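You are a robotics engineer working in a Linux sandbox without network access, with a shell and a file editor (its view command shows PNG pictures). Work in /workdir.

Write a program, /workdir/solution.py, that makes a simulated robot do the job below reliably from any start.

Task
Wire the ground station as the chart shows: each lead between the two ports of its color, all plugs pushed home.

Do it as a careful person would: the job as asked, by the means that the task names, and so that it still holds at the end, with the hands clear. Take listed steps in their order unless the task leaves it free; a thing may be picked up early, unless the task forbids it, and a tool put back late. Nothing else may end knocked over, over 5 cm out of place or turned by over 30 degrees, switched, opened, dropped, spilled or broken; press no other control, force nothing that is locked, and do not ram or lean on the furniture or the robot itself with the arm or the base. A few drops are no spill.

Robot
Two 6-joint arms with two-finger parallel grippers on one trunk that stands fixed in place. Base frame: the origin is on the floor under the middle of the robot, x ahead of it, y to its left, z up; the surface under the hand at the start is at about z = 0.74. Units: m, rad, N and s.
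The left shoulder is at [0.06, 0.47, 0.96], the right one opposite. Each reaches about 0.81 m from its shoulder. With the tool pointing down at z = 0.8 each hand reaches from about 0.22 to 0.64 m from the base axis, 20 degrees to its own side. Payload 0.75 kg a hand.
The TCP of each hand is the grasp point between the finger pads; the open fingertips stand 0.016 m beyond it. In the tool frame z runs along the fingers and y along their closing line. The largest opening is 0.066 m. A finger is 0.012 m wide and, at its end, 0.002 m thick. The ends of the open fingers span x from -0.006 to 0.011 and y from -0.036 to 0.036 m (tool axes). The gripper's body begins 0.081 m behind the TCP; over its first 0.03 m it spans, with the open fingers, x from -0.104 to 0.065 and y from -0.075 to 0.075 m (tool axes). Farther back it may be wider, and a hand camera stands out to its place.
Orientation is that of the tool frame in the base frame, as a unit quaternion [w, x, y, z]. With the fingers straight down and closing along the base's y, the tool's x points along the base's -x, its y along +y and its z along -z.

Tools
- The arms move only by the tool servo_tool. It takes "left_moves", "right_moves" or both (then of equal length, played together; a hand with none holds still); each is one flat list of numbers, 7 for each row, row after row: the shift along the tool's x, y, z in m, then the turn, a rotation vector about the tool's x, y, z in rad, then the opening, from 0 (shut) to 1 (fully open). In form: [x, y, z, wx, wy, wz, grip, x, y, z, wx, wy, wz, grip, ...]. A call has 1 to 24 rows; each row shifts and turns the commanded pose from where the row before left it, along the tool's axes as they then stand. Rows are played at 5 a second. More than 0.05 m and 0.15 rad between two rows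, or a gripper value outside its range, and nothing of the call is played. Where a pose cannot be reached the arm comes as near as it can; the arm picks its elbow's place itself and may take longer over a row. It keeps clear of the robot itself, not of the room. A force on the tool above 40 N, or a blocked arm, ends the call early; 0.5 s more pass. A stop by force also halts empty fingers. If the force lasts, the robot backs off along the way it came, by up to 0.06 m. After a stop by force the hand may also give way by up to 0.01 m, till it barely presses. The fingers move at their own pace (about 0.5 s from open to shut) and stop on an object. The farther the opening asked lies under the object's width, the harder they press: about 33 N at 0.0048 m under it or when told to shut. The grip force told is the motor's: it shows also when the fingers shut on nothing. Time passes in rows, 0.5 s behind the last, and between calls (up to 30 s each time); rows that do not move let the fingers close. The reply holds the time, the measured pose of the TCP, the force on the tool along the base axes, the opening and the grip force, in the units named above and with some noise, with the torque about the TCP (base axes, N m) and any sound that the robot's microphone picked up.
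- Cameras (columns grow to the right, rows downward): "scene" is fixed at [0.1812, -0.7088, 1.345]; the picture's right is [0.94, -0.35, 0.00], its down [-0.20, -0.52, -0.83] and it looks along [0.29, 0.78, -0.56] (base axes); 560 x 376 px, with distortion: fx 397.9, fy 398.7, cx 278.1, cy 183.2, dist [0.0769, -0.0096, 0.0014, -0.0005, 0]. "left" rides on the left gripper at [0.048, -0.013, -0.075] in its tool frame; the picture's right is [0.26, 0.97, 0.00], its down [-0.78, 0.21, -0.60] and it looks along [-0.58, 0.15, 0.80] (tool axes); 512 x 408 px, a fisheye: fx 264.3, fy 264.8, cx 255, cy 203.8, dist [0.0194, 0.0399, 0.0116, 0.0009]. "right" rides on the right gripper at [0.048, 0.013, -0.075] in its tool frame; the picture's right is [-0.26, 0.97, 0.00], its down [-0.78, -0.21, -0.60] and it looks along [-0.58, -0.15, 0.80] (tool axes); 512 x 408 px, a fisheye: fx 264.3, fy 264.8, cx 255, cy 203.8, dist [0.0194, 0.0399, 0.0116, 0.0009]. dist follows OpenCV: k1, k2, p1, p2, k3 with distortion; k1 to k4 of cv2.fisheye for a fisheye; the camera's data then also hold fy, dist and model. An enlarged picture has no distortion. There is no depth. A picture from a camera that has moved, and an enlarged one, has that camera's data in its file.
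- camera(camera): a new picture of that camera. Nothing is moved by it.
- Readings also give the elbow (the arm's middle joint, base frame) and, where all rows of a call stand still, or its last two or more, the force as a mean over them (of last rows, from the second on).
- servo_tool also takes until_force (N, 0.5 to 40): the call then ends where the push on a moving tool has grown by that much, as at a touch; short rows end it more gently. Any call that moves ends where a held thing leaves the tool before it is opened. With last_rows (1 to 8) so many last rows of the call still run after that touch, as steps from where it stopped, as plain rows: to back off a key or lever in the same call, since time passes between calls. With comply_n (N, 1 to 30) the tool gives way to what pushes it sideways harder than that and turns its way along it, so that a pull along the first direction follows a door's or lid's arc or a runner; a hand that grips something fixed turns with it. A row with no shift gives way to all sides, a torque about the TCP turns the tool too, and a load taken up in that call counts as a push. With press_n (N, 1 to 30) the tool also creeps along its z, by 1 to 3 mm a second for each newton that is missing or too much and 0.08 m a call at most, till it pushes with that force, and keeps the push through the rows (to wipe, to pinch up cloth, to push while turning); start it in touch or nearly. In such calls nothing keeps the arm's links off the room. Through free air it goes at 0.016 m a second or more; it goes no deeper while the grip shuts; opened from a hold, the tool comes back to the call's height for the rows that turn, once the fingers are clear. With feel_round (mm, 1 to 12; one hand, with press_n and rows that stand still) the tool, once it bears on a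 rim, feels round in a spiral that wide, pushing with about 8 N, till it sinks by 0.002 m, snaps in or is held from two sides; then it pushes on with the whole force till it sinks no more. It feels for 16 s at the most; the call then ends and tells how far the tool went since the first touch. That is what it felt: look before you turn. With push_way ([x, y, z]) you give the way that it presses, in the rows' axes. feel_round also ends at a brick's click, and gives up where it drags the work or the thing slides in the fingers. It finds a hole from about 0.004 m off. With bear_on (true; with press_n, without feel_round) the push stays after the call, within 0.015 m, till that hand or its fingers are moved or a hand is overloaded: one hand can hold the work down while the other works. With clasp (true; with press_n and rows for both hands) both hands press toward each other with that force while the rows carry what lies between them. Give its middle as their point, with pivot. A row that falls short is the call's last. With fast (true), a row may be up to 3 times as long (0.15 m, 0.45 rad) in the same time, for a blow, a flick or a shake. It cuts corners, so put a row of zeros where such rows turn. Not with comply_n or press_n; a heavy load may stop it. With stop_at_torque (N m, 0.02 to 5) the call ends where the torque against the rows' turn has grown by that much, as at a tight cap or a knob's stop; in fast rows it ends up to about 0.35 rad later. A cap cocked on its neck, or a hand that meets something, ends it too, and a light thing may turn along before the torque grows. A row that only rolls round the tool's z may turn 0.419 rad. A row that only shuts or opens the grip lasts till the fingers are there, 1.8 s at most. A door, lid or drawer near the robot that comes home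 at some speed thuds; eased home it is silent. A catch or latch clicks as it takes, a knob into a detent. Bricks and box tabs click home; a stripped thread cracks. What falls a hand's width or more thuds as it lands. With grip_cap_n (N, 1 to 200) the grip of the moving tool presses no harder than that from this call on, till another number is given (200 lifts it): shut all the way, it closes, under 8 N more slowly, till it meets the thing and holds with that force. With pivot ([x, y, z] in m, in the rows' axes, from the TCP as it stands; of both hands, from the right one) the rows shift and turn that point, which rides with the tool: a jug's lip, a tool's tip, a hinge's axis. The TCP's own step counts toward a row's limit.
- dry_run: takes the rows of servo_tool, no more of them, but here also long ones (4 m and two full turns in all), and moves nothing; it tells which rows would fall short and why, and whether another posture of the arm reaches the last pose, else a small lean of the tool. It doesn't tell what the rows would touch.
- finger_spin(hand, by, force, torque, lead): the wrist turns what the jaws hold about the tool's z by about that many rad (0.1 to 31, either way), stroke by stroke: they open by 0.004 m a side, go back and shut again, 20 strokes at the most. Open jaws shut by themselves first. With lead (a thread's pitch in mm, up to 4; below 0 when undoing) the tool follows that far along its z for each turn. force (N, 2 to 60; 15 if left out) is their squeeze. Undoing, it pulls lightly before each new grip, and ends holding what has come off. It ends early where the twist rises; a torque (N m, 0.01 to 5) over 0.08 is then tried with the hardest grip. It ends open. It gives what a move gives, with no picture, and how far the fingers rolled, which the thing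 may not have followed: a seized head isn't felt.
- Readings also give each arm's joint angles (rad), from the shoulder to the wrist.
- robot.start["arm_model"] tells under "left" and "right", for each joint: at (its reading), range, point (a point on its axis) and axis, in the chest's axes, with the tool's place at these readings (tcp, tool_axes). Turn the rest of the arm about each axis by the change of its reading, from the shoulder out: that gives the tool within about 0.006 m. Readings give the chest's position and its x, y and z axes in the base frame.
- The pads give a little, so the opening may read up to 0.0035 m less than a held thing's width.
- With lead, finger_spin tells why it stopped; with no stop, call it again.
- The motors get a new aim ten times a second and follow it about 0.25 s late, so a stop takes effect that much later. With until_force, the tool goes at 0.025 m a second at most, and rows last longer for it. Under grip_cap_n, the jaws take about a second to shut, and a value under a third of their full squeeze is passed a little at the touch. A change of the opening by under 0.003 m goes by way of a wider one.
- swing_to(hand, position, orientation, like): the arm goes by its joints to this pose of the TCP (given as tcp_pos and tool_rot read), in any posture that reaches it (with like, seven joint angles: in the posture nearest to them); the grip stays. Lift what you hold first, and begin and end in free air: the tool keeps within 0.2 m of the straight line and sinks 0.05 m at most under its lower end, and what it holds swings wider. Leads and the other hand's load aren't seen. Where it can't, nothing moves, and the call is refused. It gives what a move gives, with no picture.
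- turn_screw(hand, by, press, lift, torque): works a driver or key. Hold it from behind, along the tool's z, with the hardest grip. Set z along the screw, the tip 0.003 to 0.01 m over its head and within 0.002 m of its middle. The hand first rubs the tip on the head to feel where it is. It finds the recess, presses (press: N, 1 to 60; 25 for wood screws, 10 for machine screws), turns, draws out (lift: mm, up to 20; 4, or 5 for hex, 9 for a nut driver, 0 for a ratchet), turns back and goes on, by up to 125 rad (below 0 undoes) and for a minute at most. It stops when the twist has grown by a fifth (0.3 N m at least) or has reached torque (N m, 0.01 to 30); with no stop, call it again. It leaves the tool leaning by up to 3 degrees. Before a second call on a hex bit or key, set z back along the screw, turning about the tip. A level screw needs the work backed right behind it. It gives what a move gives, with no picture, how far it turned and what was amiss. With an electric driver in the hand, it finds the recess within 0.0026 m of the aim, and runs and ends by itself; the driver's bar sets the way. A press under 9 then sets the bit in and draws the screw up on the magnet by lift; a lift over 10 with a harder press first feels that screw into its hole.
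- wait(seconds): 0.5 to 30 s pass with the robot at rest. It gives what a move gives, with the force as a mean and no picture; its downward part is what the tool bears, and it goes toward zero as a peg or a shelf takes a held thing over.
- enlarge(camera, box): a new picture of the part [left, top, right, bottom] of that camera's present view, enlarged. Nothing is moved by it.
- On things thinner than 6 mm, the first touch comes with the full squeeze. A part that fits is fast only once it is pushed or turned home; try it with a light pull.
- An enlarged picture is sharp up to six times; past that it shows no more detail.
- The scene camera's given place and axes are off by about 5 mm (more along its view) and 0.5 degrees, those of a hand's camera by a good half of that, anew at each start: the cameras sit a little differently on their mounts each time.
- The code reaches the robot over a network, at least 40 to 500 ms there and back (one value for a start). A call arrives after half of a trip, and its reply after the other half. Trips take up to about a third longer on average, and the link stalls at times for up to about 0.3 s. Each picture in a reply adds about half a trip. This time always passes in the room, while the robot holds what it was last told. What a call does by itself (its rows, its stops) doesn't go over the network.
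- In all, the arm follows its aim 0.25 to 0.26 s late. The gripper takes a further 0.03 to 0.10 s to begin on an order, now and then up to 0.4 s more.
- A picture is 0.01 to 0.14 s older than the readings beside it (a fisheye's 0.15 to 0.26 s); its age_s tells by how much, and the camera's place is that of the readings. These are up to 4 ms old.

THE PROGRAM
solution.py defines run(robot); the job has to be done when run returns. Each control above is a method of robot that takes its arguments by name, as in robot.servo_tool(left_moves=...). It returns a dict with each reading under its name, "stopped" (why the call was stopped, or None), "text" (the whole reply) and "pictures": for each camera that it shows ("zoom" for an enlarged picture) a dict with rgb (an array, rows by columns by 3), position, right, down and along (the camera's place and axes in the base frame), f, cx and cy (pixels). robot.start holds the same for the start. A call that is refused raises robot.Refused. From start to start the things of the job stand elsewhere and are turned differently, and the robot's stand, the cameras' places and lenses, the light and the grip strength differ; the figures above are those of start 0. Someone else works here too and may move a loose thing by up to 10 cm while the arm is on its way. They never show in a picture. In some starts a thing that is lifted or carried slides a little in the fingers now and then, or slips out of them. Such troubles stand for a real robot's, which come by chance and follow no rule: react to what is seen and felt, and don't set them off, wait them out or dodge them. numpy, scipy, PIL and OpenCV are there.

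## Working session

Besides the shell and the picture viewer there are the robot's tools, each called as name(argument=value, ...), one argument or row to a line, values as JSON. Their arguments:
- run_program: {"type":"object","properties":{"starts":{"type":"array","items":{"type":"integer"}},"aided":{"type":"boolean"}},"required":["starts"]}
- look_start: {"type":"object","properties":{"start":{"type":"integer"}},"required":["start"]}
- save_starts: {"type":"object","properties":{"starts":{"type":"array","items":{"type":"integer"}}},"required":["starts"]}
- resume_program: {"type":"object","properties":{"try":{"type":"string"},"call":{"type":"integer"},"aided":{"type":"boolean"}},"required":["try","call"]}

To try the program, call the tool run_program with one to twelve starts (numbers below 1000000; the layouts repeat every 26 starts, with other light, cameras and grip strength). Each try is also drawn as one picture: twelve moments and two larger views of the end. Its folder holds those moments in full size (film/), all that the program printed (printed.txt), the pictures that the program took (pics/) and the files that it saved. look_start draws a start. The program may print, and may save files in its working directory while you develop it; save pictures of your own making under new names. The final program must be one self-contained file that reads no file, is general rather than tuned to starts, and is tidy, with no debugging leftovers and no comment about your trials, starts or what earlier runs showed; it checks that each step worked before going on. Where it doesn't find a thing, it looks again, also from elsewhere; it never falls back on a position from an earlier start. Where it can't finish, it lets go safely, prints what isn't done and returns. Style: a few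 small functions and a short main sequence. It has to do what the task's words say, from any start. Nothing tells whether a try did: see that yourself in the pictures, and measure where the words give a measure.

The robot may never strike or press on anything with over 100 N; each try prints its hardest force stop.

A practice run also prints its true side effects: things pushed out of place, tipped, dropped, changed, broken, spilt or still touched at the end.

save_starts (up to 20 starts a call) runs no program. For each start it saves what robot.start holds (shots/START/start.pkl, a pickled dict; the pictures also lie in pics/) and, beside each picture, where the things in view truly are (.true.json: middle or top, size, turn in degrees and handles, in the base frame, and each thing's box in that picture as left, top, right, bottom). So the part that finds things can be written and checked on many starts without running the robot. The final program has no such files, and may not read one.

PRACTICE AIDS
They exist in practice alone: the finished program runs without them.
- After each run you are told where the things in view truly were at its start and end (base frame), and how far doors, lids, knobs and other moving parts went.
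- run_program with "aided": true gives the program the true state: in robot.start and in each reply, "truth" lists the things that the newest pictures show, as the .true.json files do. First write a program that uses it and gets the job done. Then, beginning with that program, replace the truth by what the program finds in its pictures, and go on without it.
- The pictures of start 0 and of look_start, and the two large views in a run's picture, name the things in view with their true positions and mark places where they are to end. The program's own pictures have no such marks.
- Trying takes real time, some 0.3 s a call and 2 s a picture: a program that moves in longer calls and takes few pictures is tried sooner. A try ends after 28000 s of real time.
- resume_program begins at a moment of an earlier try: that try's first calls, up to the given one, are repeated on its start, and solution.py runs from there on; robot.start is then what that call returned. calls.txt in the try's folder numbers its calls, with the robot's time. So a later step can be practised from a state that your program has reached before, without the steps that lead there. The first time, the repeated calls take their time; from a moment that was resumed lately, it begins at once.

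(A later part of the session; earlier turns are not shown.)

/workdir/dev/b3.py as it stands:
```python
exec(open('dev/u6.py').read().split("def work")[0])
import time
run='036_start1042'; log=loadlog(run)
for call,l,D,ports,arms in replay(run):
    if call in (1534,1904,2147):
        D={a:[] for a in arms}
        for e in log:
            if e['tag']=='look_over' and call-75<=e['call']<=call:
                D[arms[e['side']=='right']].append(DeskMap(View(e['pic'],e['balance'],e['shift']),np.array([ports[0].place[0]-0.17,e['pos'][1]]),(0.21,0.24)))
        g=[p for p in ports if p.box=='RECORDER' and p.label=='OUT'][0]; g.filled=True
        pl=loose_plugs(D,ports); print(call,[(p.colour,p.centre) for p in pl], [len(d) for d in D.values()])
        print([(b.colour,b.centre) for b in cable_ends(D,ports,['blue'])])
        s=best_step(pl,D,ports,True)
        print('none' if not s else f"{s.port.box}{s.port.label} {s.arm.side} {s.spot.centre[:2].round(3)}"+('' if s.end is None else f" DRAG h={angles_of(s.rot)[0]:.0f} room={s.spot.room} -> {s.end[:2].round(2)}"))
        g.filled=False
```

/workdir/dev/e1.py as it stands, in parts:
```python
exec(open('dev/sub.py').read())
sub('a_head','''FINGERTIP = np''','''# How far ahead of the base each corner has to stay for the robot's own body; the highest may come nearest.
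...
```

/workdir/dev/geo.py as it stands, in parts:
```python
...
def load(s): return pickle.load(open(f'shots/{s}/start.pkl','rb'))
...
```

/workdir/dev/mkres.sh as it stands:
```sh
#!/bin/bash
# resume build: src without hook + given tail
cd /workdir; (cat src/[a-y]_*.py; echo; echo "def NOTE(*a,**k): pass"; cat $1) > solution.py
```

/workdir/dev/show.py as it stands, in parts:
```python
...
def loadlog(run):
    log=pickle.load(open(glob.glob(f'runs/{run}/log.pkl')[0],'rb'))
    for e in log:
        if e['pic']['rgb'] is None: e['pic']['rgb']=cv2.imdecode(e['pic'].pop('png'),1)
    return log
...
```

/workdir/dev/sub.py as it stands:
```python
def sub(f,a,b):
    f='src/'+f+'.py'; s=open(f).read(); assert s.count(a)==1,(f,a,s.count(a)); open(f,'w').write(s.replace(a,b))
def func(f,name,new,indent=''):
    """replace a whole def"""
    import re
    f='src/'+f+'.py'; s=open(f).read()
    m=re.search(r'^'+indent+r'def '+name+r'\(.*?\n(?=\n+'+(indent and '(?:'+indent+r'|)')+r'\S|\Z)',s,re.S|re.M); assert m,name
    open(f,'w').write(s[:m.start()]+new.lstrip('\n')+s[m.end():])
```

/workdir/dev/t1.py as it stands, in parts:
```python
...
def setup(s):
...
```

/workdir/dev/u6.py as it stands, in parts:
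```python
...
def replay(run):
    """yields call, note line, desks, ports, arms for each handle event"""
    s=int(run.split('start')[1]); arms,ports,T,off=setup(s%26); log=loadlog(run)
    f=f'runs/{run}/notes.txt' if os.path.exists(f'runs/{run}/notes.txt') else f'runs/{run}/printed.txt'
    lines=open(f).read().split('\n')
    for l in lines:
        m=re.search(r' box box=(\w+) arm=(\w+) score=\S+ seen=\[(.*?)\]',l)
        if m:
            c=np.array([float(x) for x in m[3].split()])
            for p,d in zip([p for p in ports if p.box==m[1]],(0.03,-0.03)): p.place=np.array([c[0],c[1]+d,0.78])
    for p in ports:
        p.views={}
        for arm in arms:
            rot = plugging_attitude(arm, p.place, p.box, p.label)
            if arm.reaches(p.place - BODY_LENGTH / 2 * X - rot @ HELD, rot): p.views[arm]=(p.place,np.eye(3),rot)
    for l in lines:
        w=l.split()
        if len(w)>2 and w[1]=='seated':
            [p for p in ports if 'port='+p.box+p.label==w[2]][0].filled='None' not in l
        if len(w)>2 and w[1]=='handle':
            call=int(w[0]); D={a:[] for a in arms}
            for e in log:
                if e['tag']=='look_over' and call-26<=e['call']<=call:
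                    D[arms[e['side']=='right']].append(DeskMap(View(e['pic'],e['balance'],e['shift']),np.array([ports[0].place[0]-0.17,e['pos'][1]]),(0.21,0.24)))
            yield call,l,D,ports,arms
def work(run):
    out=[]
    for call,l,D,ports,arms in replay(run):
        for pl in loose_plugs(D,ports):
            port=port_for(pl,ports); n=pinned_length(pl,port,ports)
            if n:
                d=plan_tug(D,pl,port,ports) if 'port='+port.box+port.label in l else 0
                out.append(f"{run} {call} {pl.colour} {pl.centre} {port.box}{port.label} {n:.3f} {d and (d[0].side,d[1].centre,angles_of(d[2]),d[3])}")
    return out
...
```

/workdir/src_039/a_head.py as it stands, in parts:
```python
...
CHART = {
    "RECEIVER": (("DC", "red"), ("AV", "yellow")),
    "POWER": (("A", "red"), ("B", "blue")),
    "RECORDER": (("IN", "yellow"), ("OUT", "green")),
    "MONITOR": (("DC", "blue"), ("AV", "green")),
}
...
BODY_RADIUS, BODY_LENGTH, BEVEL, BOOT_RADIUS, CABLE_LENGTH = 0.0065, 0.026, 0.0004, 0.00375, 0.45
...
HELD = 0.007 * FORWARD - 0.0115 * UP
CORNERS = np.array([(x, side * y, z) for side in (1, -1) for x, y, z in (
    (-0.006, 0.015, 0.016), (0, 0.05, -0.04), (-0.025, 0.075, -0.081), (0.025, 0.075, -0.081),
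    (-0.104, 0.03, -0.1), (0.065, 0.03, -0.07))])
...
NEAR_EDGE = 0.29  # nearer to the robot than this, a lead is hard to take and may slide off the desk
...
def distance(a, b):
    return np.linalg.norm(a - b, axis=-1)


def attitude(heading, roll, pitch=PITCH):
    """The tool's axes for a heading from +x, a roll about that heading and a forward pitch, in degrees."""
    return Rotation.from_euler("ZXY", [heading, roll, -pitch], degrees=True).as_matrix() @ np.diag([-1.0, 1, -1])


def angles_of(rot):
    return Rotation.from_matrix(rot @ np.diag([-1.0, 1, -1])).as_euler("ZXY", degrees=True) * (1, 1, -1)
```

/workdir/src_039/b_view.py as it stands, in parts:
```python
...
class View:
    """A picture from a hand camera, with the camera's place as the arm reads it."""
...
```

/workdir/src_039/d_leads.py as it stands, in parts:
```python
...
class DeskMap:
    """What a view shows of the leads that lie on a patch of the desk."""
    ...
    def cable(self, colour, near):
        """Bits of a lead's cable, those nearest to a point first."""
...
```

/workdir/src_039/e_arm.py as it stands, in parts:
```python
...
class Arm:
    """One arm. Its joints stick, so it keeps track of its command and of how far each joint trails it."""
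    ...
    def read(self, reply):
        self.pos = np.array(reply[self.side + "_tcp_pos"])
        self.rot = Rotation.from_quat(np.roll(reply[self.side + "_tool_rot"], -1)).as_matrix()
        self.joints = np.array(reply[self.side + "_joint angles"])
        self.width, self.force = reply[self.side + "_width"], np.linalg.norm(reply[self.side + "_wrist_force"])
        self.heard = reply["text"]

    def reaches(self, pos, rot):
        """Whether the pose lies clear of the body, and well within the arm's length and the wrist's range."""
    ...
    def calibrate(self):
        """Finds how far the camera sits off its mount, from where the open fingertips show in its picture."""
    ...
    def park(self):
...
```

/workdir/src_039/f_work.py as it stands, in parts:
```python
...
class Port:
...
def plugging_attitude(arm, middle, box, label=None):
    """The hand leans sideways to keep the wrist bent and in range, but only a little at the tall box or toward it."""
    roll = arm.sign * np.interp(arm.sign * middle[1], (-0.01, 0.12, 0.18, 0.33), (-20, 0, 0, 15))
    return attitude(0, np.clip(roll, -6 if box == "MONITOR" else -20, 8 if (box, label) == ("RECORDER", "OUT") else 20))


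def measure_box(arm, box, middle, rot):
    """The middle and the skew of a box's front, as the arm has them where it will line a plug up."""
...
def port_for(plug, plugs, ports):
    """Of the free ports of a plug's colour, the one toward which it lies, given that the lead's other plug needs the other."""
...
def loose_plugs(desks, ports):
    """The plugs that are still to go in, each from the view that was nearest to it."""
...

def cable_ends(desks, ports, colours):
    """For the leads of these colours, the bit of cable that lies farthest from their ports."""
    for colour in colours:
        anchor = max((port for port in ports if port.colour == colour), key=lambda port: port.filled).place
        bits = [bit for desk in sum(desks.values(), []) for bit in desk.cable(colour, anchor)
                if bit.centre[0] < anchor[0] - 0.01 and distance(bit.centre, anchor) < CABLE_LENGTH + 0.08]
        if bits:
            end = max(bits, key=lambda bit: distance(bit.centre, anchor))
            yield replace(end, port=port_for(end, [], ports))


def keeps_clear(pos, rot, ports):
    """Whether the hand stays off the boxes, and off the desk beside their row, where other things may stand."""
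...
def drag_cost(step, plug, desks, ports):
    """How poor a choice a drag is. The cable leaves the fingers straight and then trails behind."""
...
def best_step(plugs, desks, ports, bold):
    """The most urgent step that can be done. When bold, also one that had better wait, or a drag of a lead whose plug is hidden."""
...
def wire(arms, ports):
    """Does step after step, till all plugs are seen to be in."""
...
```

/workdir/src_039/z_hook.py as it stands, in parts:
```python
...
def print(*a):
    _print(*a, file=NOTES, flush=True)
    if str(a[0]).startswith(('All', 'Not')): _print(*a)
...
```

View /workdir/v/g.png

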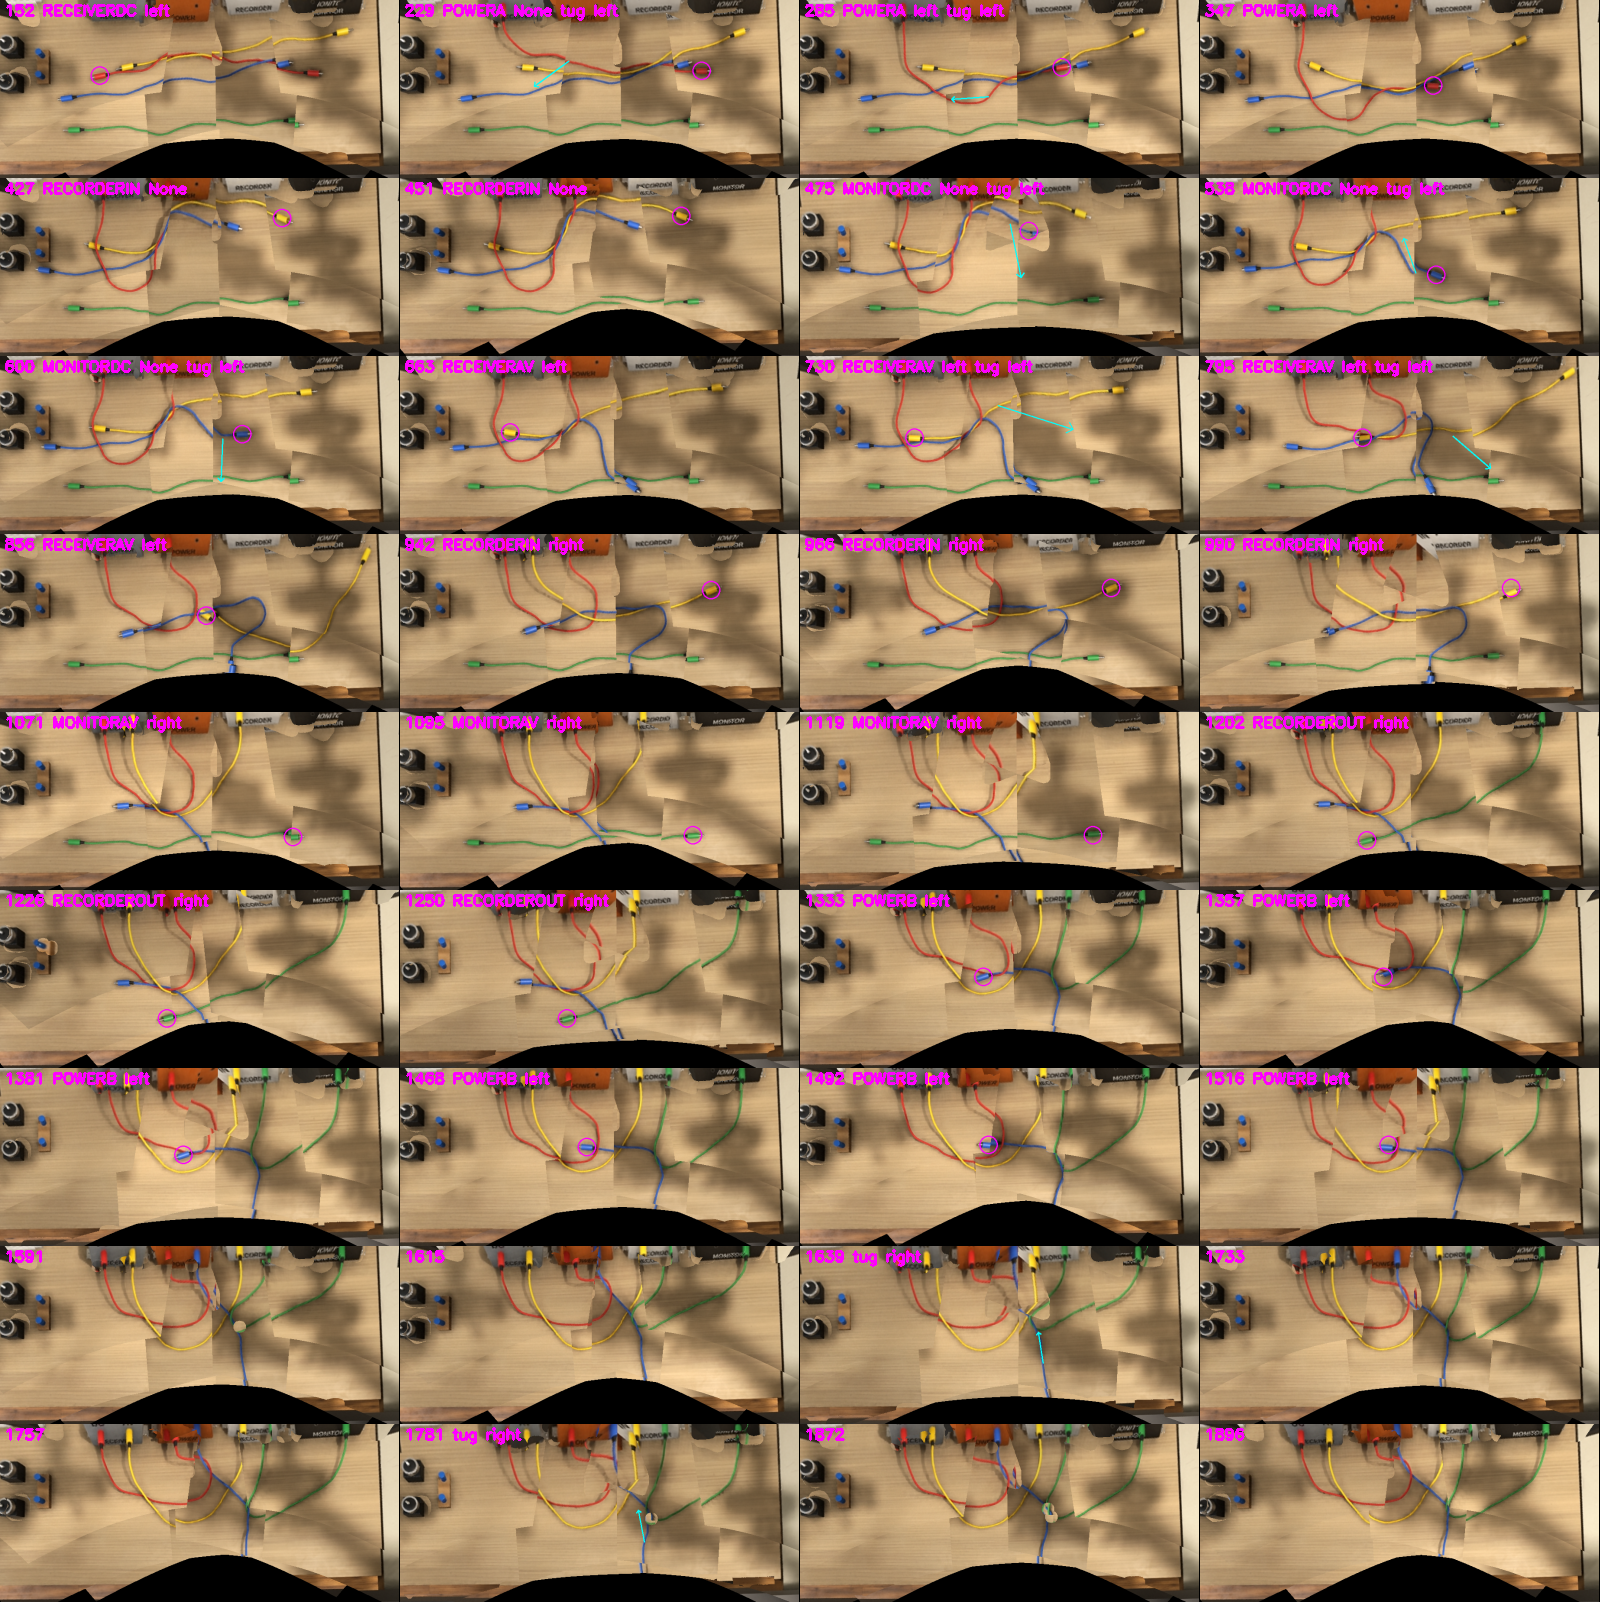

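```bash
cd /workdir && python3 - <<'EOF'
exec(open('dev/sub.py').read())
func('f_work','cable_ends','''def cable_ends(desks, ports, colours):
    """For the leads of these colours, the bit of cable that lies farthest from their ports.
    If a lead runs off the desk there, the place that its end would have on a deeper desk."""
    for colour in colours:
        anchor = max((port for port in ports if port.colour == colour), key=lambda port: port.filled).place
        bits = [bit for desk in sum(desks.values(), []) for bit in desk.cable(colour, anchor)
                if bit.centre[0] < anchor[0] - 0.01 and distance(bit.centre, anchor) < CABLE_LENGTH + 0.08]
        if bits:
            end = max(bits, key=lambda bit: distance(bit.centre, anchor))
            hanging = max(0, CABLE_LENGTH + 0.04 - distance(end.centre, anchor)) if end.centre[0] < NEAR_EDGE - 0.06 else 0
            yield replace(end, centre=end.centre - hanging * X, port=port_for(end, [], ports))
''','')
EOF
cat > dev/b5.py <<'EOF'
exec(open('dev/u6.py').read().split("def work")[0])
run='039_start1307'; log=loadlog(run)
for call,l,D,ports,arms in replay(run): pass
for call in (1642,1784,1923,2069,2212,2354):
    D={a:[] for a in arms}
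    for e in log:
        if e['tag']=='look_over' and call-75<=e['call']<=call:
            D[arms[e['side']=='right']].append(DeskMap(View(e['pic'],e['balance'],e['shift']),np.array([ports[0].place[0]-0.17,e['pos'][1]]),(0.21,0.24)))
    pl=loose_plugs(D,ports); print(call,[(p.colour,p.centre) for p in pl], [p.filled for p in ports])
    b=next(cable_ends(D,ports,['blue'])); print(b.centre,b.axis)
    s=best_step(pl,D,ports,True)
    print('none' if not s else f"{s.port.box}{s.port.label} {s.arm.side} {s.spot.centre[:2].round(3)}"+('' if s.end is None else f" DRAG h={angles_of(s.rot)[0]:.0f} room={s.spot.room} -> {s.end[:2].round(2)} cost {drag_cost(s,b,D,ports):.2f} len {distance(s.spot.centre,b.centre):.3f} moved {distance(s.end,b.centre)-distance(s.spot.centre,b.centre):.3f}"))
EOF
python3 dev/b5.py; python3 dev/b3.py
```

```text
1642 [] [True, True, True, True, True, True, False, True]
[ 0.238 -0.058  0.746] [0.976 0.219 0.   ]
MONITORDC right [ 0.289 -0.05 ] DRAG h=-41 room=0.026 -> [ 0.36 -0.04] cost 0.24 len 0.052 moved 0.072
1784 [] [True, True, True, True, True, True, False, True]
[ 0.241 -0.046  0.746] [0.994 0.11  0.   ]
MONITORDC right [ 0.287 -0.053] DRAG h=-44 room=0.026 -> [ 0.36 -0.04] cost 0.19 len 0.046 moved 0.073
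1923 [] [True, True, True, True, True, True, False, True]
[ 0.244 -0.039  0.746] [1.    0.005 0.   ]
MONITORDC right [ 0.287 -0.053] DRAG h=-48 room=0.026 -> [ 0.33 -0.08] cost 0.17 len 0.045 moved 0.050
2069 [] [True, True, True, True, True, True, False, True]
[ 0.245 -0.058  0.746] [ 0.997  0.074 -0.   ]
MONITORDC right [ 0.292 -0.064] DRAG h=-38 room=0.026 -> [ 0.36 -0.08] cost 0.17 len 0.047 moved 0.070
2212 [] [True, True, True, True, True, True, False, True]
[ 0.241 -0.07   0.746] [0.984 0.176 0.   ]
MONITORDC right [ 0.291 -0.07 ] DRAG h=-44 room=0.026 -> [ 0.36 -0.08] cost 0.22 len 0.051 moved 0.069
2354 [] [True, True, True, True, True, True, False, True]
[ 0.242 -0.066  0.746] [0.996 0.088 0.   ]
MONITORDC right [ 0.303 -0.077] DRAG h=144 room=0.026 -> [ 0.36 -0.12] cost 0.19 len 0.062 moved 0.067
1534 [] [9, 9]
[('blue', array([0.179, 0.165, 0.746]))]
POWERB left [0.245 0.142] DRAG h=-112 room=0.026 -> [0.3  0.08]
1904 [] [9, 9]
[('blue', array([0.187, 0.183, 0.746]))]
POWERB left [0.253 0.12 ] DRAG h=-107 room=0.026 -> [0.33 0.08]
2147 [] [9, 9]
[('blue', array([0.176, 0.161, 0.746]))]
POWERB left [0.253 0.122] DRAG h=-105 room=0.026 -> [ 0.33 -0.  ]
```

```bash
cd /workdir && python3 - <<'EOF'
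exec(open('dev/sub.py').read())
sub('f_work','end.centre[0] < NEAR_EDGE - 0.06','end.centre[0] < NEAR_EDGE - 0.03')
EOF
python3 dev/b5.py
```

```text
1642 [] [True, True, True, True, True, True, False, True]
[ 0.068 -0.058  0.746] [0.976 0.219 0.   ]
MONITORDC left [ 0.275 -0.039] DRAG h=-144 room=0.026 -> [0.42 0.04] cost 3.16 len 0.208 moved 0.157
1784 [] [True, True, True, True, True, True, False, True]
[ 0.064 -0.046  0.746] [0.994 0.11  0.   ]
MONITORDC right [ 0.25  -0.045] DRAG h=150 room=0.026 -> [ 0.42 -0.2 ] cost 2.66 len 0.186 moved 0.202
1923 [] [True, True, True, True, True, True, False, True]
[ 0.062 -0.039  0.746] [1.    0.005 0.   ]
MONITORDC right [ 0.246 -0.039] DRAG h=149 room=0.026 -> [ 0.42 -0.2 ] cost 2.63 len 0.184 moved 0.208
2069 [] [True, True, True, True, True, True, False, True]
[ 0.069 -0.058  0.746] [ 0.997  0.074 -0.   ]
MONITORDC right [ 0.257 -0.068] DRAG h=148 room=0.026 -> [ 0.42 -0.2 ] cost 2.67 len 0.188 moved 0.191
2212 [] [True, True, True, True, True, True, False, True]
[ 0.074 -0.07   0.746] [0.984 0.176 0.   ]
MONITORDC right [ 0.266 -0.059] DRAG h=145 room=0.026 -> [ 0.42 -0.2 ] cost 2.75 len 0.193 moved 0.177
2354 [] [True, True, True, True, True, True, False, True]
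[ 0.072 -0.066  0.746] [0.996 0.088 0.   ]
MONITORDC right [ 0.256 -0.058] DRAG h=147 room=0.026 -> [ 0.42 -0.2 ] cost 2.64 len 0.184 moved 0.189
```

```bash
cd /workdir && grep " box " runs/039_start1307/notes.txt | cut -c1-150; cat > dev/tail_b.py <<'EOF'
def NOTE(tag, **k):
    if tag in ('tug', 'dragged', 'handle', 'plugs', 'seated'): print(tag, {n: np.round(v, 3) if isinstance(v, np.ndarray) else v for n, v in k.items()})
STATE = dict(moved=dict(left_wrist_force=[0, 0, 0], right_wrist_force=[0, 0, 0]))
MOST_ROUNDS = 6
def run(robot):
    arms = [Arm(robot, side) for side in ("left", "right")]
    for arm in arms:
        arm.calibrate(); arm.park()
    ys = iter((0.270, 0.210, 0.115, 0.055, -0.04, -0.10, -0.21, -0.27))
    ports = [Port(box, *m, np.array([0.53, next(ys), 0.78]), filled=True) for box in CHART for m in CHART[box]]
    p = ports[6]; p.filled = False
    middle = np.array([0.53, -0.24, 0.78]); rot = plugging_attitude(arms[1], middle, "MONITOR")
    place, skew = measure_box(arms[1], "MONITOR", middle, rot); arms[1].park()
    p.place = place + 0.03 * Y; p.views[arms[1]] = p.place, skew, rot
    wire(arms, ports)
    print([q.filled for q in ports])
EOF
dev/mkres.sh dev/tail_b.py
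```

```text
  42 box box=RECEIVER arm=left score=0.87 seen=[0.531 0.251 0.778] rough=[-1.2 -2.6 2.0] skew=[-0.5 1.5 2.8]
  49 box box=POWER arm=left score=0.86 seen=[0.532 0.095 0.778] rough=[-0.9 -2.3 2.9] skew=[-0.7 1.6 1.7]
  56 box box=RECORDER arm=left score=0.87 seen=[0.534 -0.062 0.778] rough=[1.3 -1.3 1.9] skew=[-0.7 2.3 1.2]
  66 box box=MONITOR arm=right score=0.87 seen=[0.534 -0.242 0.781] rough=[-4.8 -0.8 2.2] skew=[-2.2 0.7 2.7]
  73 box box=RECORDER arm=right score=0.87 seen=[0.534 -0.072 0.780] rough=[-4.7 0.3 1.0] skew=[-2.6 -0.1 2.2]
```

resume_program(
  try="039_start1307",
  call=1642,
  aided=true,
)

```text
start 1307: the program crashed; ended at 1891 s after 0 calls; force stops 0; side effects: none; picture: runs/040_start1307/film.png
truly, at the start (base frame, m): red lead middle [0.454, 0.036, 0.743]; red plug middle [0.491, 0.275, 0.746], turned -175.0 degrees; red plug middle [0.394, -0.201, 0.746], turned 173.0 degrees; blue lead middle [0.379, 0.113, 0.743]; blue plug middle [0.345, 0.359, 0.746], turned -173.0 degrees; blue plug middle [0.419, -0.132, 0.746], turned -172.0 degrees; yellow lead middle [0.456, -0.026, 0.744]; yellow plug middle [0.415, 0.22, 0.746], turned -170.0 degrees; yellow plug middle [0.487, -0.274, 0.746], turned -171.0 degrees; green lead middle [0.273, 0.095, 0.743]; green plug middle [0.272, 0.345, 0.746], turned -180.0 degrees; green plug middle [0.274, -0.155, 0.746], turned -180.0 degrees; wiring chart middle [0.713, 0.037, 0.923], turned -95.0 degrees
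truly, at the end (base frame, m): red lead middle [0.428, 0.134, 0.763]; red plug middle [0.516, 0.269, 0.78], turned 96.0 degrees; red plug middle [0.517, 0.115, 0.78], turned -88.0 degrees; blue lead middle [0.307, -0.02, 0.736]; blue plug middle [0.517, 0.055, 0.78], turned -89.0 degrees; blue plug middle [0.176, -0.049, 0.597], turned 126.0 degrees; yellow lead middle [0.401, 0.085, 0.756]; yellow plug middle [0.519, 0.21, 0.78], turned -90.0 degrees; yellow plug middle [0.519, -0.04, 0.78], turned -90.0 degrees; green lead middle [0.424, -0.121, 0.762]; green plug middle [0.519, -0.1, 0.78], turned 90.0 degrees; green plug middle [0.519, -0.27, 0.78], turned -90.0 degrees; blue stick end middle [0.395, 0.415, 0.759], turned -90.0 degrees; peg block middle [0.42, 0.415, 0.747], turned -90.0 degrees; blue stick end middle [0.445, 0.415, 0.759], turned -90.0 degrees; stick gimbal middle [0.38, 0.485, 0.762], turned -90.0 degrees
Traceback (most recent call last):
  File "solution.py", line 1106, in run
    arms = [Arm(robot, side) for side in ("left", "right")]
            ~~~^^^^^^^^^^^^^
  File "solution.py", line 402, in __init__
    self.lens = View(robot.start["pictures"][side])
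                     ~~~~~~~~~~~~~~~~~~~~~~~^^^^^^
KeyError: 'left'
```

```bash
cd /workdir && python3 - <<'EOF'
s=open('dev/tail_b.py').read()
s=s.replace('''def run(robot):
''','''def run(robot):
    import pickle
    first = robot.start
    start = dict(first); start.update(robot.wait(seconds=0.5))
    start["pictures"] = {side: robot.camera(camera=side)["pictures"][side] for side in ("left", "right")}
    print(sorted(k for k in first))
    robot.start = start
''')
open('dev/tail_b.py','w').write(s)
EOF
ls dev/tail* dev/*res* 2>/dev/null; grep -l "arm_model" dev/*.py; dev/mkres.sh dev/tail_b.py
```

```text
dev/mkres.sh
dev/tail_a.py
dev/tail_b.py
dev/arm1.py
dev/e8.py
```

resume_program(
  try="039_start1307",
  call=1642,
  aided=true,
)

```text
start 1307: the program ran to its end; ended at 2496 s after 517 calls; force stops 0; side effects: none; picture: runs/041_start1307/film.png
truly, at the start (base frame, m): red lead middle [0.454, 0.036, 0.743]; red plug middle [0.491, 0.275, 0.746], turned -175.0 degrees; red plug middle [0.394, -0.201, 0.746], turned 173.0 degrees; blue lead middle [0.379, 0.113, 0.743]; blue plug middle [0.345, 0.359, 0.746], turned -173.0 degrees; blue plug middle [0.419, -0.132, 0.746], turned -172.0 degrees; yellow lead middle [0.456, -0.026, 0.744]; yellow plug middle [0.415, 0.22, 0.746], turned -170.0 degrees; yellow plug middle [0.487, -0.274, 0.746], turned -171.0 degrees; green lead middle [0.273, 0.095, 0.743]; green plug middle [0.272, 0.345, 0.746], turned -180.0 degrees; green plug middle [0.274, -0.155, 0.746], turned -180.0 degrees; wiring chart middle [0.713, 0.037, 0.923], turned -95.0 degrees
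truly, at the end (base frame, m): red lead middle [0.422, 0.137, 0.761]; red plug middle [0.516, 0.269, 0.78], turned 96.0 degrees; red plug middle [0.517, 0.115, 0.78], turned -88.0 degrees; blue lead middle [0.362, -0.041, 0.757]; blue plug middle [0.516, 0.055, 0.78], turned -89.0 degrees; blue plug middle [0.315, -0.191, 0.746], turned 160.0 degrees; yellow lead middle [0.402, 0.084, 0.756]; yellow plug middle [0.519, 0.21, 0.78], turned -90.0 degrees; yellow plug middle [0.519, -0.04, 0.78], turned -90.0 degrees; green lead middle [0.405, -0.147, 0.757]; green plug middle [0.519, -0.1, 0.78], turned 90.0 degrees; green plug middle [0.519, -0.27, 0.78], turned -90.0 degrees; blue stick end middle [0.395, 0.415, 0.759], turned -90.0 degrees; peg block middle [0.42, 0.415, 0.747], turned -90.0 degrees; blue stick end middle [0.445, 0.415, 0.759], turned -90.0 degrees; stick gimbal middle [0.38, 0.485, 0.762], turned -90.0 degrees
['arm_model', 'chest axes', 'chest position', 'left_elbow', 'left_finger_force', 'left_ft_torque', 'left_joint angles', 'left_tcp_pos', 'left_tool_rot', 'left_width', 'left_wrist_force', 'pictures', "right joints allow a turn about the tool's z of", 'right_elbow', 'right_finger_force', 'right_ft_torque', 'right_joint angles', 'right_tcp_pos', 'right_tool_rot', 'right_width', 'right_wrist_force', 'stopped', 'text', 'time', 'truth']
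plugs {'seen': 0, 'free': 1}
plugs {'seen': 0, 'free': 1}
plugs {'seen': 0, 'free': 1}
tug {'arm': 'right', 'at': array([ 0.298, -0.048,  0.746]), 'angles': array([ 9.822,  0.   , 30.   ]), 'end': array([ 0.42 , -0.16 ,  0.746]), 'room': 26.0}
dragged {'w': 2.1, 'room': 26.0}
plugs {'seen': 0, 'free': 1}
plugs {'seen': 0, 'free': 1}
plugs {'seen': 0, 'free': 1}
tug {'arm': 'right', 'at': array([ 0.292, -0.171,  0.746]), 'angles': array([-51.081,   0.   ,  30.   ]), 'end': array([ 0.39 , -0.24 ,  0.746]), 'room': 26.0}
dragged {'w': 2.3, 'room': 26.0}
plugs {'seen': 1, 'free': 1}
handle {'colour': 'blue', 'at': array([ 0.286, -0.19 ,  0.746]), 'port': 'MONITORDC', 'arm': None, 'bold': False, 'crowded': False, 'pinned': 0.0, 'near': ''}
tug {'arm': 'right', 'at': array([ 0.446, -0.211,  0.746]), 'angles': array([65.23,  0.  , 30.  ]), 'end': array([0.33 , 0.04 , 0.746]), 'room': 26.0}
dragged {'w': 2.9, 'room': 26.0}
plugs {'seen': 0, 'free': 1}
plugs {'seen': 0, 'free': 1}
plugs {'seen': 0, 'free': 1}
tug {'arm': 'right', 'at': array([ 0.296, -0.027,  0.746]), 'angles': array([122.327,   0.   ,  30.   ]), 'end': array([ 0.36 , -0.12 ,  0.746]), 'room': 26.0}
from close by, the blue cable did not lie to hand
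plugs {'seen': 0, 'free': 1}
plugs {'seen': 0, 'free': 1}
plugs {'seen': 0, 'free': 1}
tug {'arm': 'right', 'at': array([ 0.279, -0.009,  0.746]), 'angles': array([144.859,  -0.   ,  30.   ]), 'end': array([ 0.39 , -0.16 ,  0.746]), 'room': 26.0}
dragged {'w': 2.3, 'room': 26.0}
plugs {'seen': 1, 'free': 1}
handle {'colour': 'blue', 'at': array([ 0.314, -0.202,  0.746]), 'port': 'MONITORDC', 'arm': 'right', 'bold': False, 'crowded': False, 'pinned': 0.0, 'near': ''}
the fingers caught more than the blue lead
[True, True, True, True, True, True, False, True]
```

```bash
cd /workdir && for d in runs/03[689]_*; do awk -v d=$d '/handle/{h=$3" "$7" "$NF} /shut/{s=$0} /caught more/{print d, h, "|", s}' $d/notes.txt; done | cut -c1-190; echo; cat runs/03[689]_*/notes.txt | grep -v "^ *[0-9]" | sed 's/red\|blue\|green\|yellow/X/' | sort | uniq -c | sort -rn | head -20; for d in runs/03[689]_*; do echo -n "$(grep -c 'plugs seen' $d/notes.txt)/$(tail -3 $d/calls.txt | tail -1 | cut -d' ' -f1) "; done
```

```text
runs/036_start1042 colour=blue port=POWERB near=yellow,green |  629  shut at=[-0.4 -1.9 0.6] slant=-0.00 w=11.60
runs/036_start1057 colour=red port=RECEIVERDC near=blue |  441  shut at=[1.0 0.8 1.0] slant=0.00 w=13.00
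runs/038_start1042 colour=blue port=POWERB near=yellow |  937  shut at=[2.1 0.9 -1.8] slant=-0.00 w=11.60
runs/038_start1064 colour=blue port=POWERB near=red |  653  shut at=[0.6 1.0 1.7] slant=0.00 w=11.70
runs/038_start1068 colour=blue port=POWERB near=green,yellow,red |  525  shut at=[-2.0 -1.9 4.0] slant=-0.00 w=11.60
runs/038_start1072 colour=red port=POWERA near=yellow,blue |  450  shut at=[0.7 2.2 1.4] slant=-10.00 w=11.50
runs/039_start1307 colour=blue port=POWERB near=red | 1406  shut at=[0.4 -1.8 2.8] slant=-9.99 w=11.60
runs/039_start1318 colour=red port=POWERA near=yellow |  201  shut at=[-0.5 3.0 1.1] slant=-0.00 w=16.10

     34 All eight plugs are home.
     14 the X lead did not lie to hand where it had been seen
      8 the fingers caught more than the X lead
      7 the X plug sits badly in the fingers
      7 the X plug did not snap into RECORDER OUT
      6 the left arm did not get through: out of reach
      4 from close by, the X plug did not lie to hand
      3 the X plug is not in the fingers
      3 from close by, the X cable did not lie to hand
      2 the port POWER B did not show in front of the plug
      2 the fingers missed the X lead
      1 the right arm did not get through: stopped in row 6 (right hand): the held thing left the tool; the commanded pose is now the measuX one
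      1 the right arm did not get through: stopped in row 3 (right hand): the force on the tool passed its limit at 40 N (the readings are from after the stop); the commanded pose is now the measuX one
      1 the port MONITOR DC did not show in front of the plug
      1 Not pushed home: POWER B, RECORDER OUT
      1 Not pushed home: MONITOR DC
10/928 48/3621 19/1510 9/880 14/1181 8/764 12/1078 13/1070 9/863 9/845 11/988 13/1066 14/1267 9/852 10/891 10/964 21/1394 10/946 15/1294 10/928 14/1122 10/964 11/1035 24/1671 15/1204 12/1157 14/1101 56/2890 12/1004 13/1120 9/873 16/1384 14/1249 12/1149 14/1173 11/1084 
```

```bash
cd /workdir && grep -n -B12 -A6 "did not get through" runs/039_start1312/notes.txt | cut -c1-190
```

```text
100- 367 push err=[7.9 0.1 -0.3] push=10.00 F[-11.0 4.6 1.0] w10.8  true [0.514, 0.056, 0.78] 90.0 91
101- 368 push err=[10.2 0.1 -0.3] push=10.00 F[-14.1 7.4 2.7] w10.8 snap true [0.517, 0.056, 0.78] 90.0 91
102- 369 push err=[10.3 -0.0 -0.2] push=10.00 F[-17.9 9.3 3.9] w10.8  true [0.517, 0.056, 0.78] 90.0 90
103- 374   fit q=0.91 tool=[8.7 -2.3 -22.9] yaw_pitch=[-0.0 1.2] w=65.80 true=([0.517, 0.055, 0.78], 91.0, 91)
104- 374 seated port=POWERB off=[-2.6 1.4 0.7]
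105- 374 label score=0.91 rise=[-0.0 0.2 -0.0]
106- 402 plugs seen=5 free=5
107- 402 handle colour=red at=[0.402 -0.090 0.747] port=POWERA arm=left bold=False crowded=False pinned=0.15 near=yellow
108- 402 plan cost=inf n=0
109- 402 handle colour=yellow at=[0.426 0.279 0.746] port=RECEIVERAV arm=left bold=False crowded=True pinned=0.00 near=red
110- 402 plan cost=0.68 n=154
111- 402 tug arm=right at=[0.413 -0.141 0.746] angles=[134.7 0.0 30.0] end=[0.330 -0.200 0.746] room=26.00
112:the right arm did not get through: stopped in row 3 (right hand): the force on the tool passed its limit at 40 N (the readings are from after the stop); the commanded pose is now the mea
113- 414   fit q=0.91 tool=[12.0 4.1 -39.4] yaw_pitch=[0.5 0.4] w=65.80 true=([0.517, 0.27, 0.78], 88.0, 90)
114- 414 seated port=RECEIVERDC off=[-3.7 0.8 -1.7]
115- 414 label score=0.94 rise=[-0.0 0.0 0.2]
116- 419   fit q=0.91 tool=[13.4 4.0 -32.9] yaw_pitch=[0.5 1.0] w=65.80 true=([0.517, 0.055, 0.78], 91.0, 91)
117- 419 seated port=POWERB off=[-3.0 1.3 0.6]
118- 419 label score=0.92 rise=[0.0 0.0 0.0]
```

```bash
cd /workdir && sed -n 398,412p runs/039_start1312/calls.txt; cat > dev/b6.py <<'EOF'
exec(open('dev/u6.py').read().split("def work")[0])
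log=loadlog('039_start1312')
for e in log:
    if 395<=e['call']<=415: print(e['call'],e['tag'],e['side'],e['pos'],angles_of(e['rot']).round())
arms,ports,T,off=setup(12)
rot=attitude(134.7,0,30); c=np.array([0.413,-0.141,0.746])
for h in (0.1,):
    pos=c-rot@HELD-h*rot[:,2]
    print('hover',pos,arms[1].reaches(pos,rot)); print((pos+CORNERS@rot.T).round(3)); print('wrist',pos-0.2*rot[:,2], pos-0.15*rot[:,2], pos-0.25*rot[:,2])
print([t for t in log[-1]['truth'] if 'chart' in t['name']])
EOF
python3 dev/b6.py; python3 - <<'EOF'
import json,glob
for f in glob.glob('/workdir/shots/12/pics/*scene*.true.json'):
    for t in json.load(open(f)):
        if 'chart' in t['name']: print(t)
EOF
grep -l "passed its limit\|blocked" runs/0[23]*/notes.txt
```

```text
398 433.6 s servo_tool
399 433.7 s camera
400 434.9 s servo_tool
401 436.2 s servo_tool
402 438.2 s servo_tool
403 444.5 s servo_tool
404 445.4 s servo_tool
405 445.5 s camera
406 447.0 s servo_tool
407 448.0 s servo_tool
408 448.9 s servo_tool
409 450.4 s servo_tool
410 456.1 s servo_tool
411 458.1 s servo_tool
412 459.6 s servo_tool
396 look_over right [ 0.349 -0.263  0.969] [ 1.  0. 14.]
399 look_over right [ 0.31  -0.077  0.974] [0. 0. 5.]
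405 hover right [ 0.456 -0.182  0.856] [134.  -1.  30.]
414 inspect left [0.499 0.263 0.829] [ 0.  8. 31.]
hover [ 0.453 -0.182  0.844] True
[[ 0.433 -0.183  0.833]
 [ 0.432 -0.231  0.879]
 [ 0.413 -0.248  0.927]
 [ 0.443 -0.278  0.902]
 [ 0.404 -0.174  0.983]
 [ 0.496 -0.268  0.872]
 [ 0.454 -0.162  0.833]
 [ 0.503 -0.161  0.879]
 [ 0.52  -0.142  0.927]
 [ 0.55  -0.173  0.902]
 [ 0.446 -0.132  0.983]
 [ 0.539 -0.225  0.872]]
wrist [ 0.523 -0.253  1.017] [ 0.506 -0.235  0.974] [ 0.541 -0.27   1.061]
[]
runs/023_start4/notes.txt
runs/028_start137/notes.txt
runs/029_start163/notes.txt
runs/029_start181/notes.txt
runs/031_start192/notes.txt
runs/031_start59/notes.txt
runs/039_start1312/notes.txtTraceback (most recent call last):
  File "<stdin>", line 4, in <module>
TypeError: string indices must be integers, not 'str'
```

```bash
cd /workdir && for d in 028_start137 029_start163 029_start181 031_start192; do echo == $d; grep -B3 "passed its limit\|blocked" runs/$d/notes.txt | cut -c1-165; done
cat > dev/b7.py <<'EOF'
# how often did a logged pose of hover / drag / pick_up come into the boxes
exec(open('dev/u6.py').read().split("def work")[0])
import pickle
OFF={}
tot=0
for d in sorted(glob.glob('runs/03[689]_*')):
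    try: log=pickle.load(open(d+'/log.pkl','rb'))
    except Exception: continue
    s=int(d.split('start')[1]); arms,ports,T,off=setup(s%26)
    for e in log:
        if e['tag'] in('hover','drag','pick_up'):
            tot+=1
            x,y,z=(e['pos']+CORNERS@e['rot'].T).T
            mon=np.abs(y-(off-0.24))<0.075
            deep=np.minimum(x-0.53,np.where(mon,0.91,0.82)-z).max()
            if deep>-0.008: print(d,e['call'],e['tag'],e['side'],e['pos'],angles_of(e['rot']).round(),round(deep,3))
print(tot)
EOF
python3 dev/b7.py
```

```text
== 028_start137
1634   down at=[2.2 1.1 3.1] turn=[-0.4 -0.4 -0.3] F=[-2.5 4.0 6.0]
1637  shut at=[2.9 -0.7 2.9] slant=0.00 w=11.20
1640   fit q=0.82 tool=[-1.2 0.9 -2.5] yaw_pitch=[-0.6 -1.3] w=11.20 true=([0.376, -0.036, 0.773], 21.0, 86)
the left arm did not get through: stopped in row 13 (left hand): the force on the tool passed its limit at 42 N (the readings are from after the stop); the commanded
--
2359   down at=[1.4 -1.1 2.1] turn=[-0.5 0.1 0.6] F=[-4.1 4.8 6.0]
2362  shut at=[1.8 -1.4 2.2] slant=0.00 w=11.20
2365   fit q=0.73 tool=[-0.2 1.5 -3.1] yaw_pitch=[0.5 0.3] w=11.20 true=([0.436, 0.008, 0.773], 50.0, 89)
the left arm did not get through: stopped in row 8 (left hand): the force on the tool passed its limit at 47 N (the readings are from after the stop); the commanded 
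== 029_start163
 887   down at=[0.0 -0.3 1.5] turn=[-0.2 0.0 0.1] F=[-1.2 0.1 1.2]
 888   down at=[0.3 -0.7 0.7] turn=[-0.4 -0.2 0.4] F=[-8.5 -2.0 16.6]
 889   down at=[0.5 -1.0 0.5] turn=[-0.2 -0.5 0.5] F=[-14.6 -1.1 26.2]
the left arm did not get through: stopped in row 1 (left hand): the force on the tool passed its limit at 40 N (the readings are from after the stop); the commanded 
== 029_start181
 755   down at=[0.1 2.5 0.8] turn=[-0.2 0.3 0.1] F=[-0.2 -1.1 7.5]
 756   down at=[-0.0 2.3 0.8] turn=[0.0 0.5 -0.1] F=[-0.5 -4.6 13.5]
 757   down at=[-0.2 2.3 0.8] turn=[0.2 0.6 -0.3] F=[-1.1 -6.3 21.3]
the right arm did not get through: stopped in row 1 (right hand): the force on the tool passed its limit at 50 N (the readings are from after the stop); the commande
== 031_start192
 803 tug arm=right at=[0.238 -0.201 0.746] angles=[117.6 0.0 30.0] end=[0.300 -0.160 0.746] room=26.00
 819   down at=[-0.7 -0.9 4.2] turn=[0.3 0.3 -0.5] F=[-0.7 -3.0 13.3]
 820   down at=[-1.0 -1.1 4.1] turn=[0.7 0.2 -0.4] F=[-2.0 -6.4 20.3]
the right arm did not get through: stopped in row 1 (right hand): the force on the tool passed its limit at 40 N (the readings are from after the stop); the commande
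runs/038_start1061 415 hover right [ 0.433 -0.165  0.845] [109.   0.  30.] -0.005
runs/039_start1310 110 drag right [0.498 0.043 0.779] [49.  0. 30.] -0.007
runs/039_start1312 405 hover right [ 0.456 -0.182  0.856] [134.  -1.  30.] 0.011
1689
```

```bash
cd /workdir && cat > dev/b8.py <<'EOF'
import glob,re,numpy as np,collections
seqs=[]
for d in sorted(glob.glob('runs/02[6-9]_*')+glob.glob('runs/03[1689]_*')):
    cur=[]
    try: L=open(d+'/notes.txt').read().split('\n')
    except: continue
    for l in L:
        m=re.search(r'down at=\[(\S+) (\S+) (\S+)\].*F=\[(\S+) (\S+) (\S+)\]',l)
        if m: v=[float(x) for x in m.groups()]; cur.append((v[2],np.linalg.norm(v[3:]),v[5]))
        elif cur: seqs.append((d,cur)); cur=[]
print(len(seqs), np.percentile([c[-1][1] for d,c in seqs],[5,25,50,75,95,99,100]).round(1))
for T in (10,12,14,16,18):
    lost=[];peak=[]
    for d,c in seqs:
        k=next((i for i,s in enumerate(c) if s[1]>T),len(c)-1)
        lost.append(c[k][0]-c[-1][0]); peak.append(c[k][1])
    lost=np.array(lost); print(T,'early',(lost!=0).sum(),'lost>0.5',(lost>0.5).sum(),'>1',(lost>1).sum(),'max',lost.max().round(1),'peak',np.percentile(peak,[50,95,99,100]).round(1))
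EOF
python3 dev/b8.py
```

```text
1189 [ 6.6  9.  10.7 12.9 18.8 23.5 32.2]
10 early 102 lost>0.5 2 >1 0 max 0.9 peak [10.5 14.7 17.6 24.6]
12 early 48 lost>0.5 0 >1 0 max 0.5 peak [10.7 15.9 18.7 24.6]
14 early 19 lost>0.5 0 >1 0 max 0.4 peak [10.7 17.2 20.9 24.6]
16 early 7 lost>0.5 0 >1 0 max 0.4 peak [10.7 18.2 22.3 26. ]
18 early 3 lost>0.5 0 >1 0 max 0.2 peak [10.7 18.7 22.5 28.1]
```

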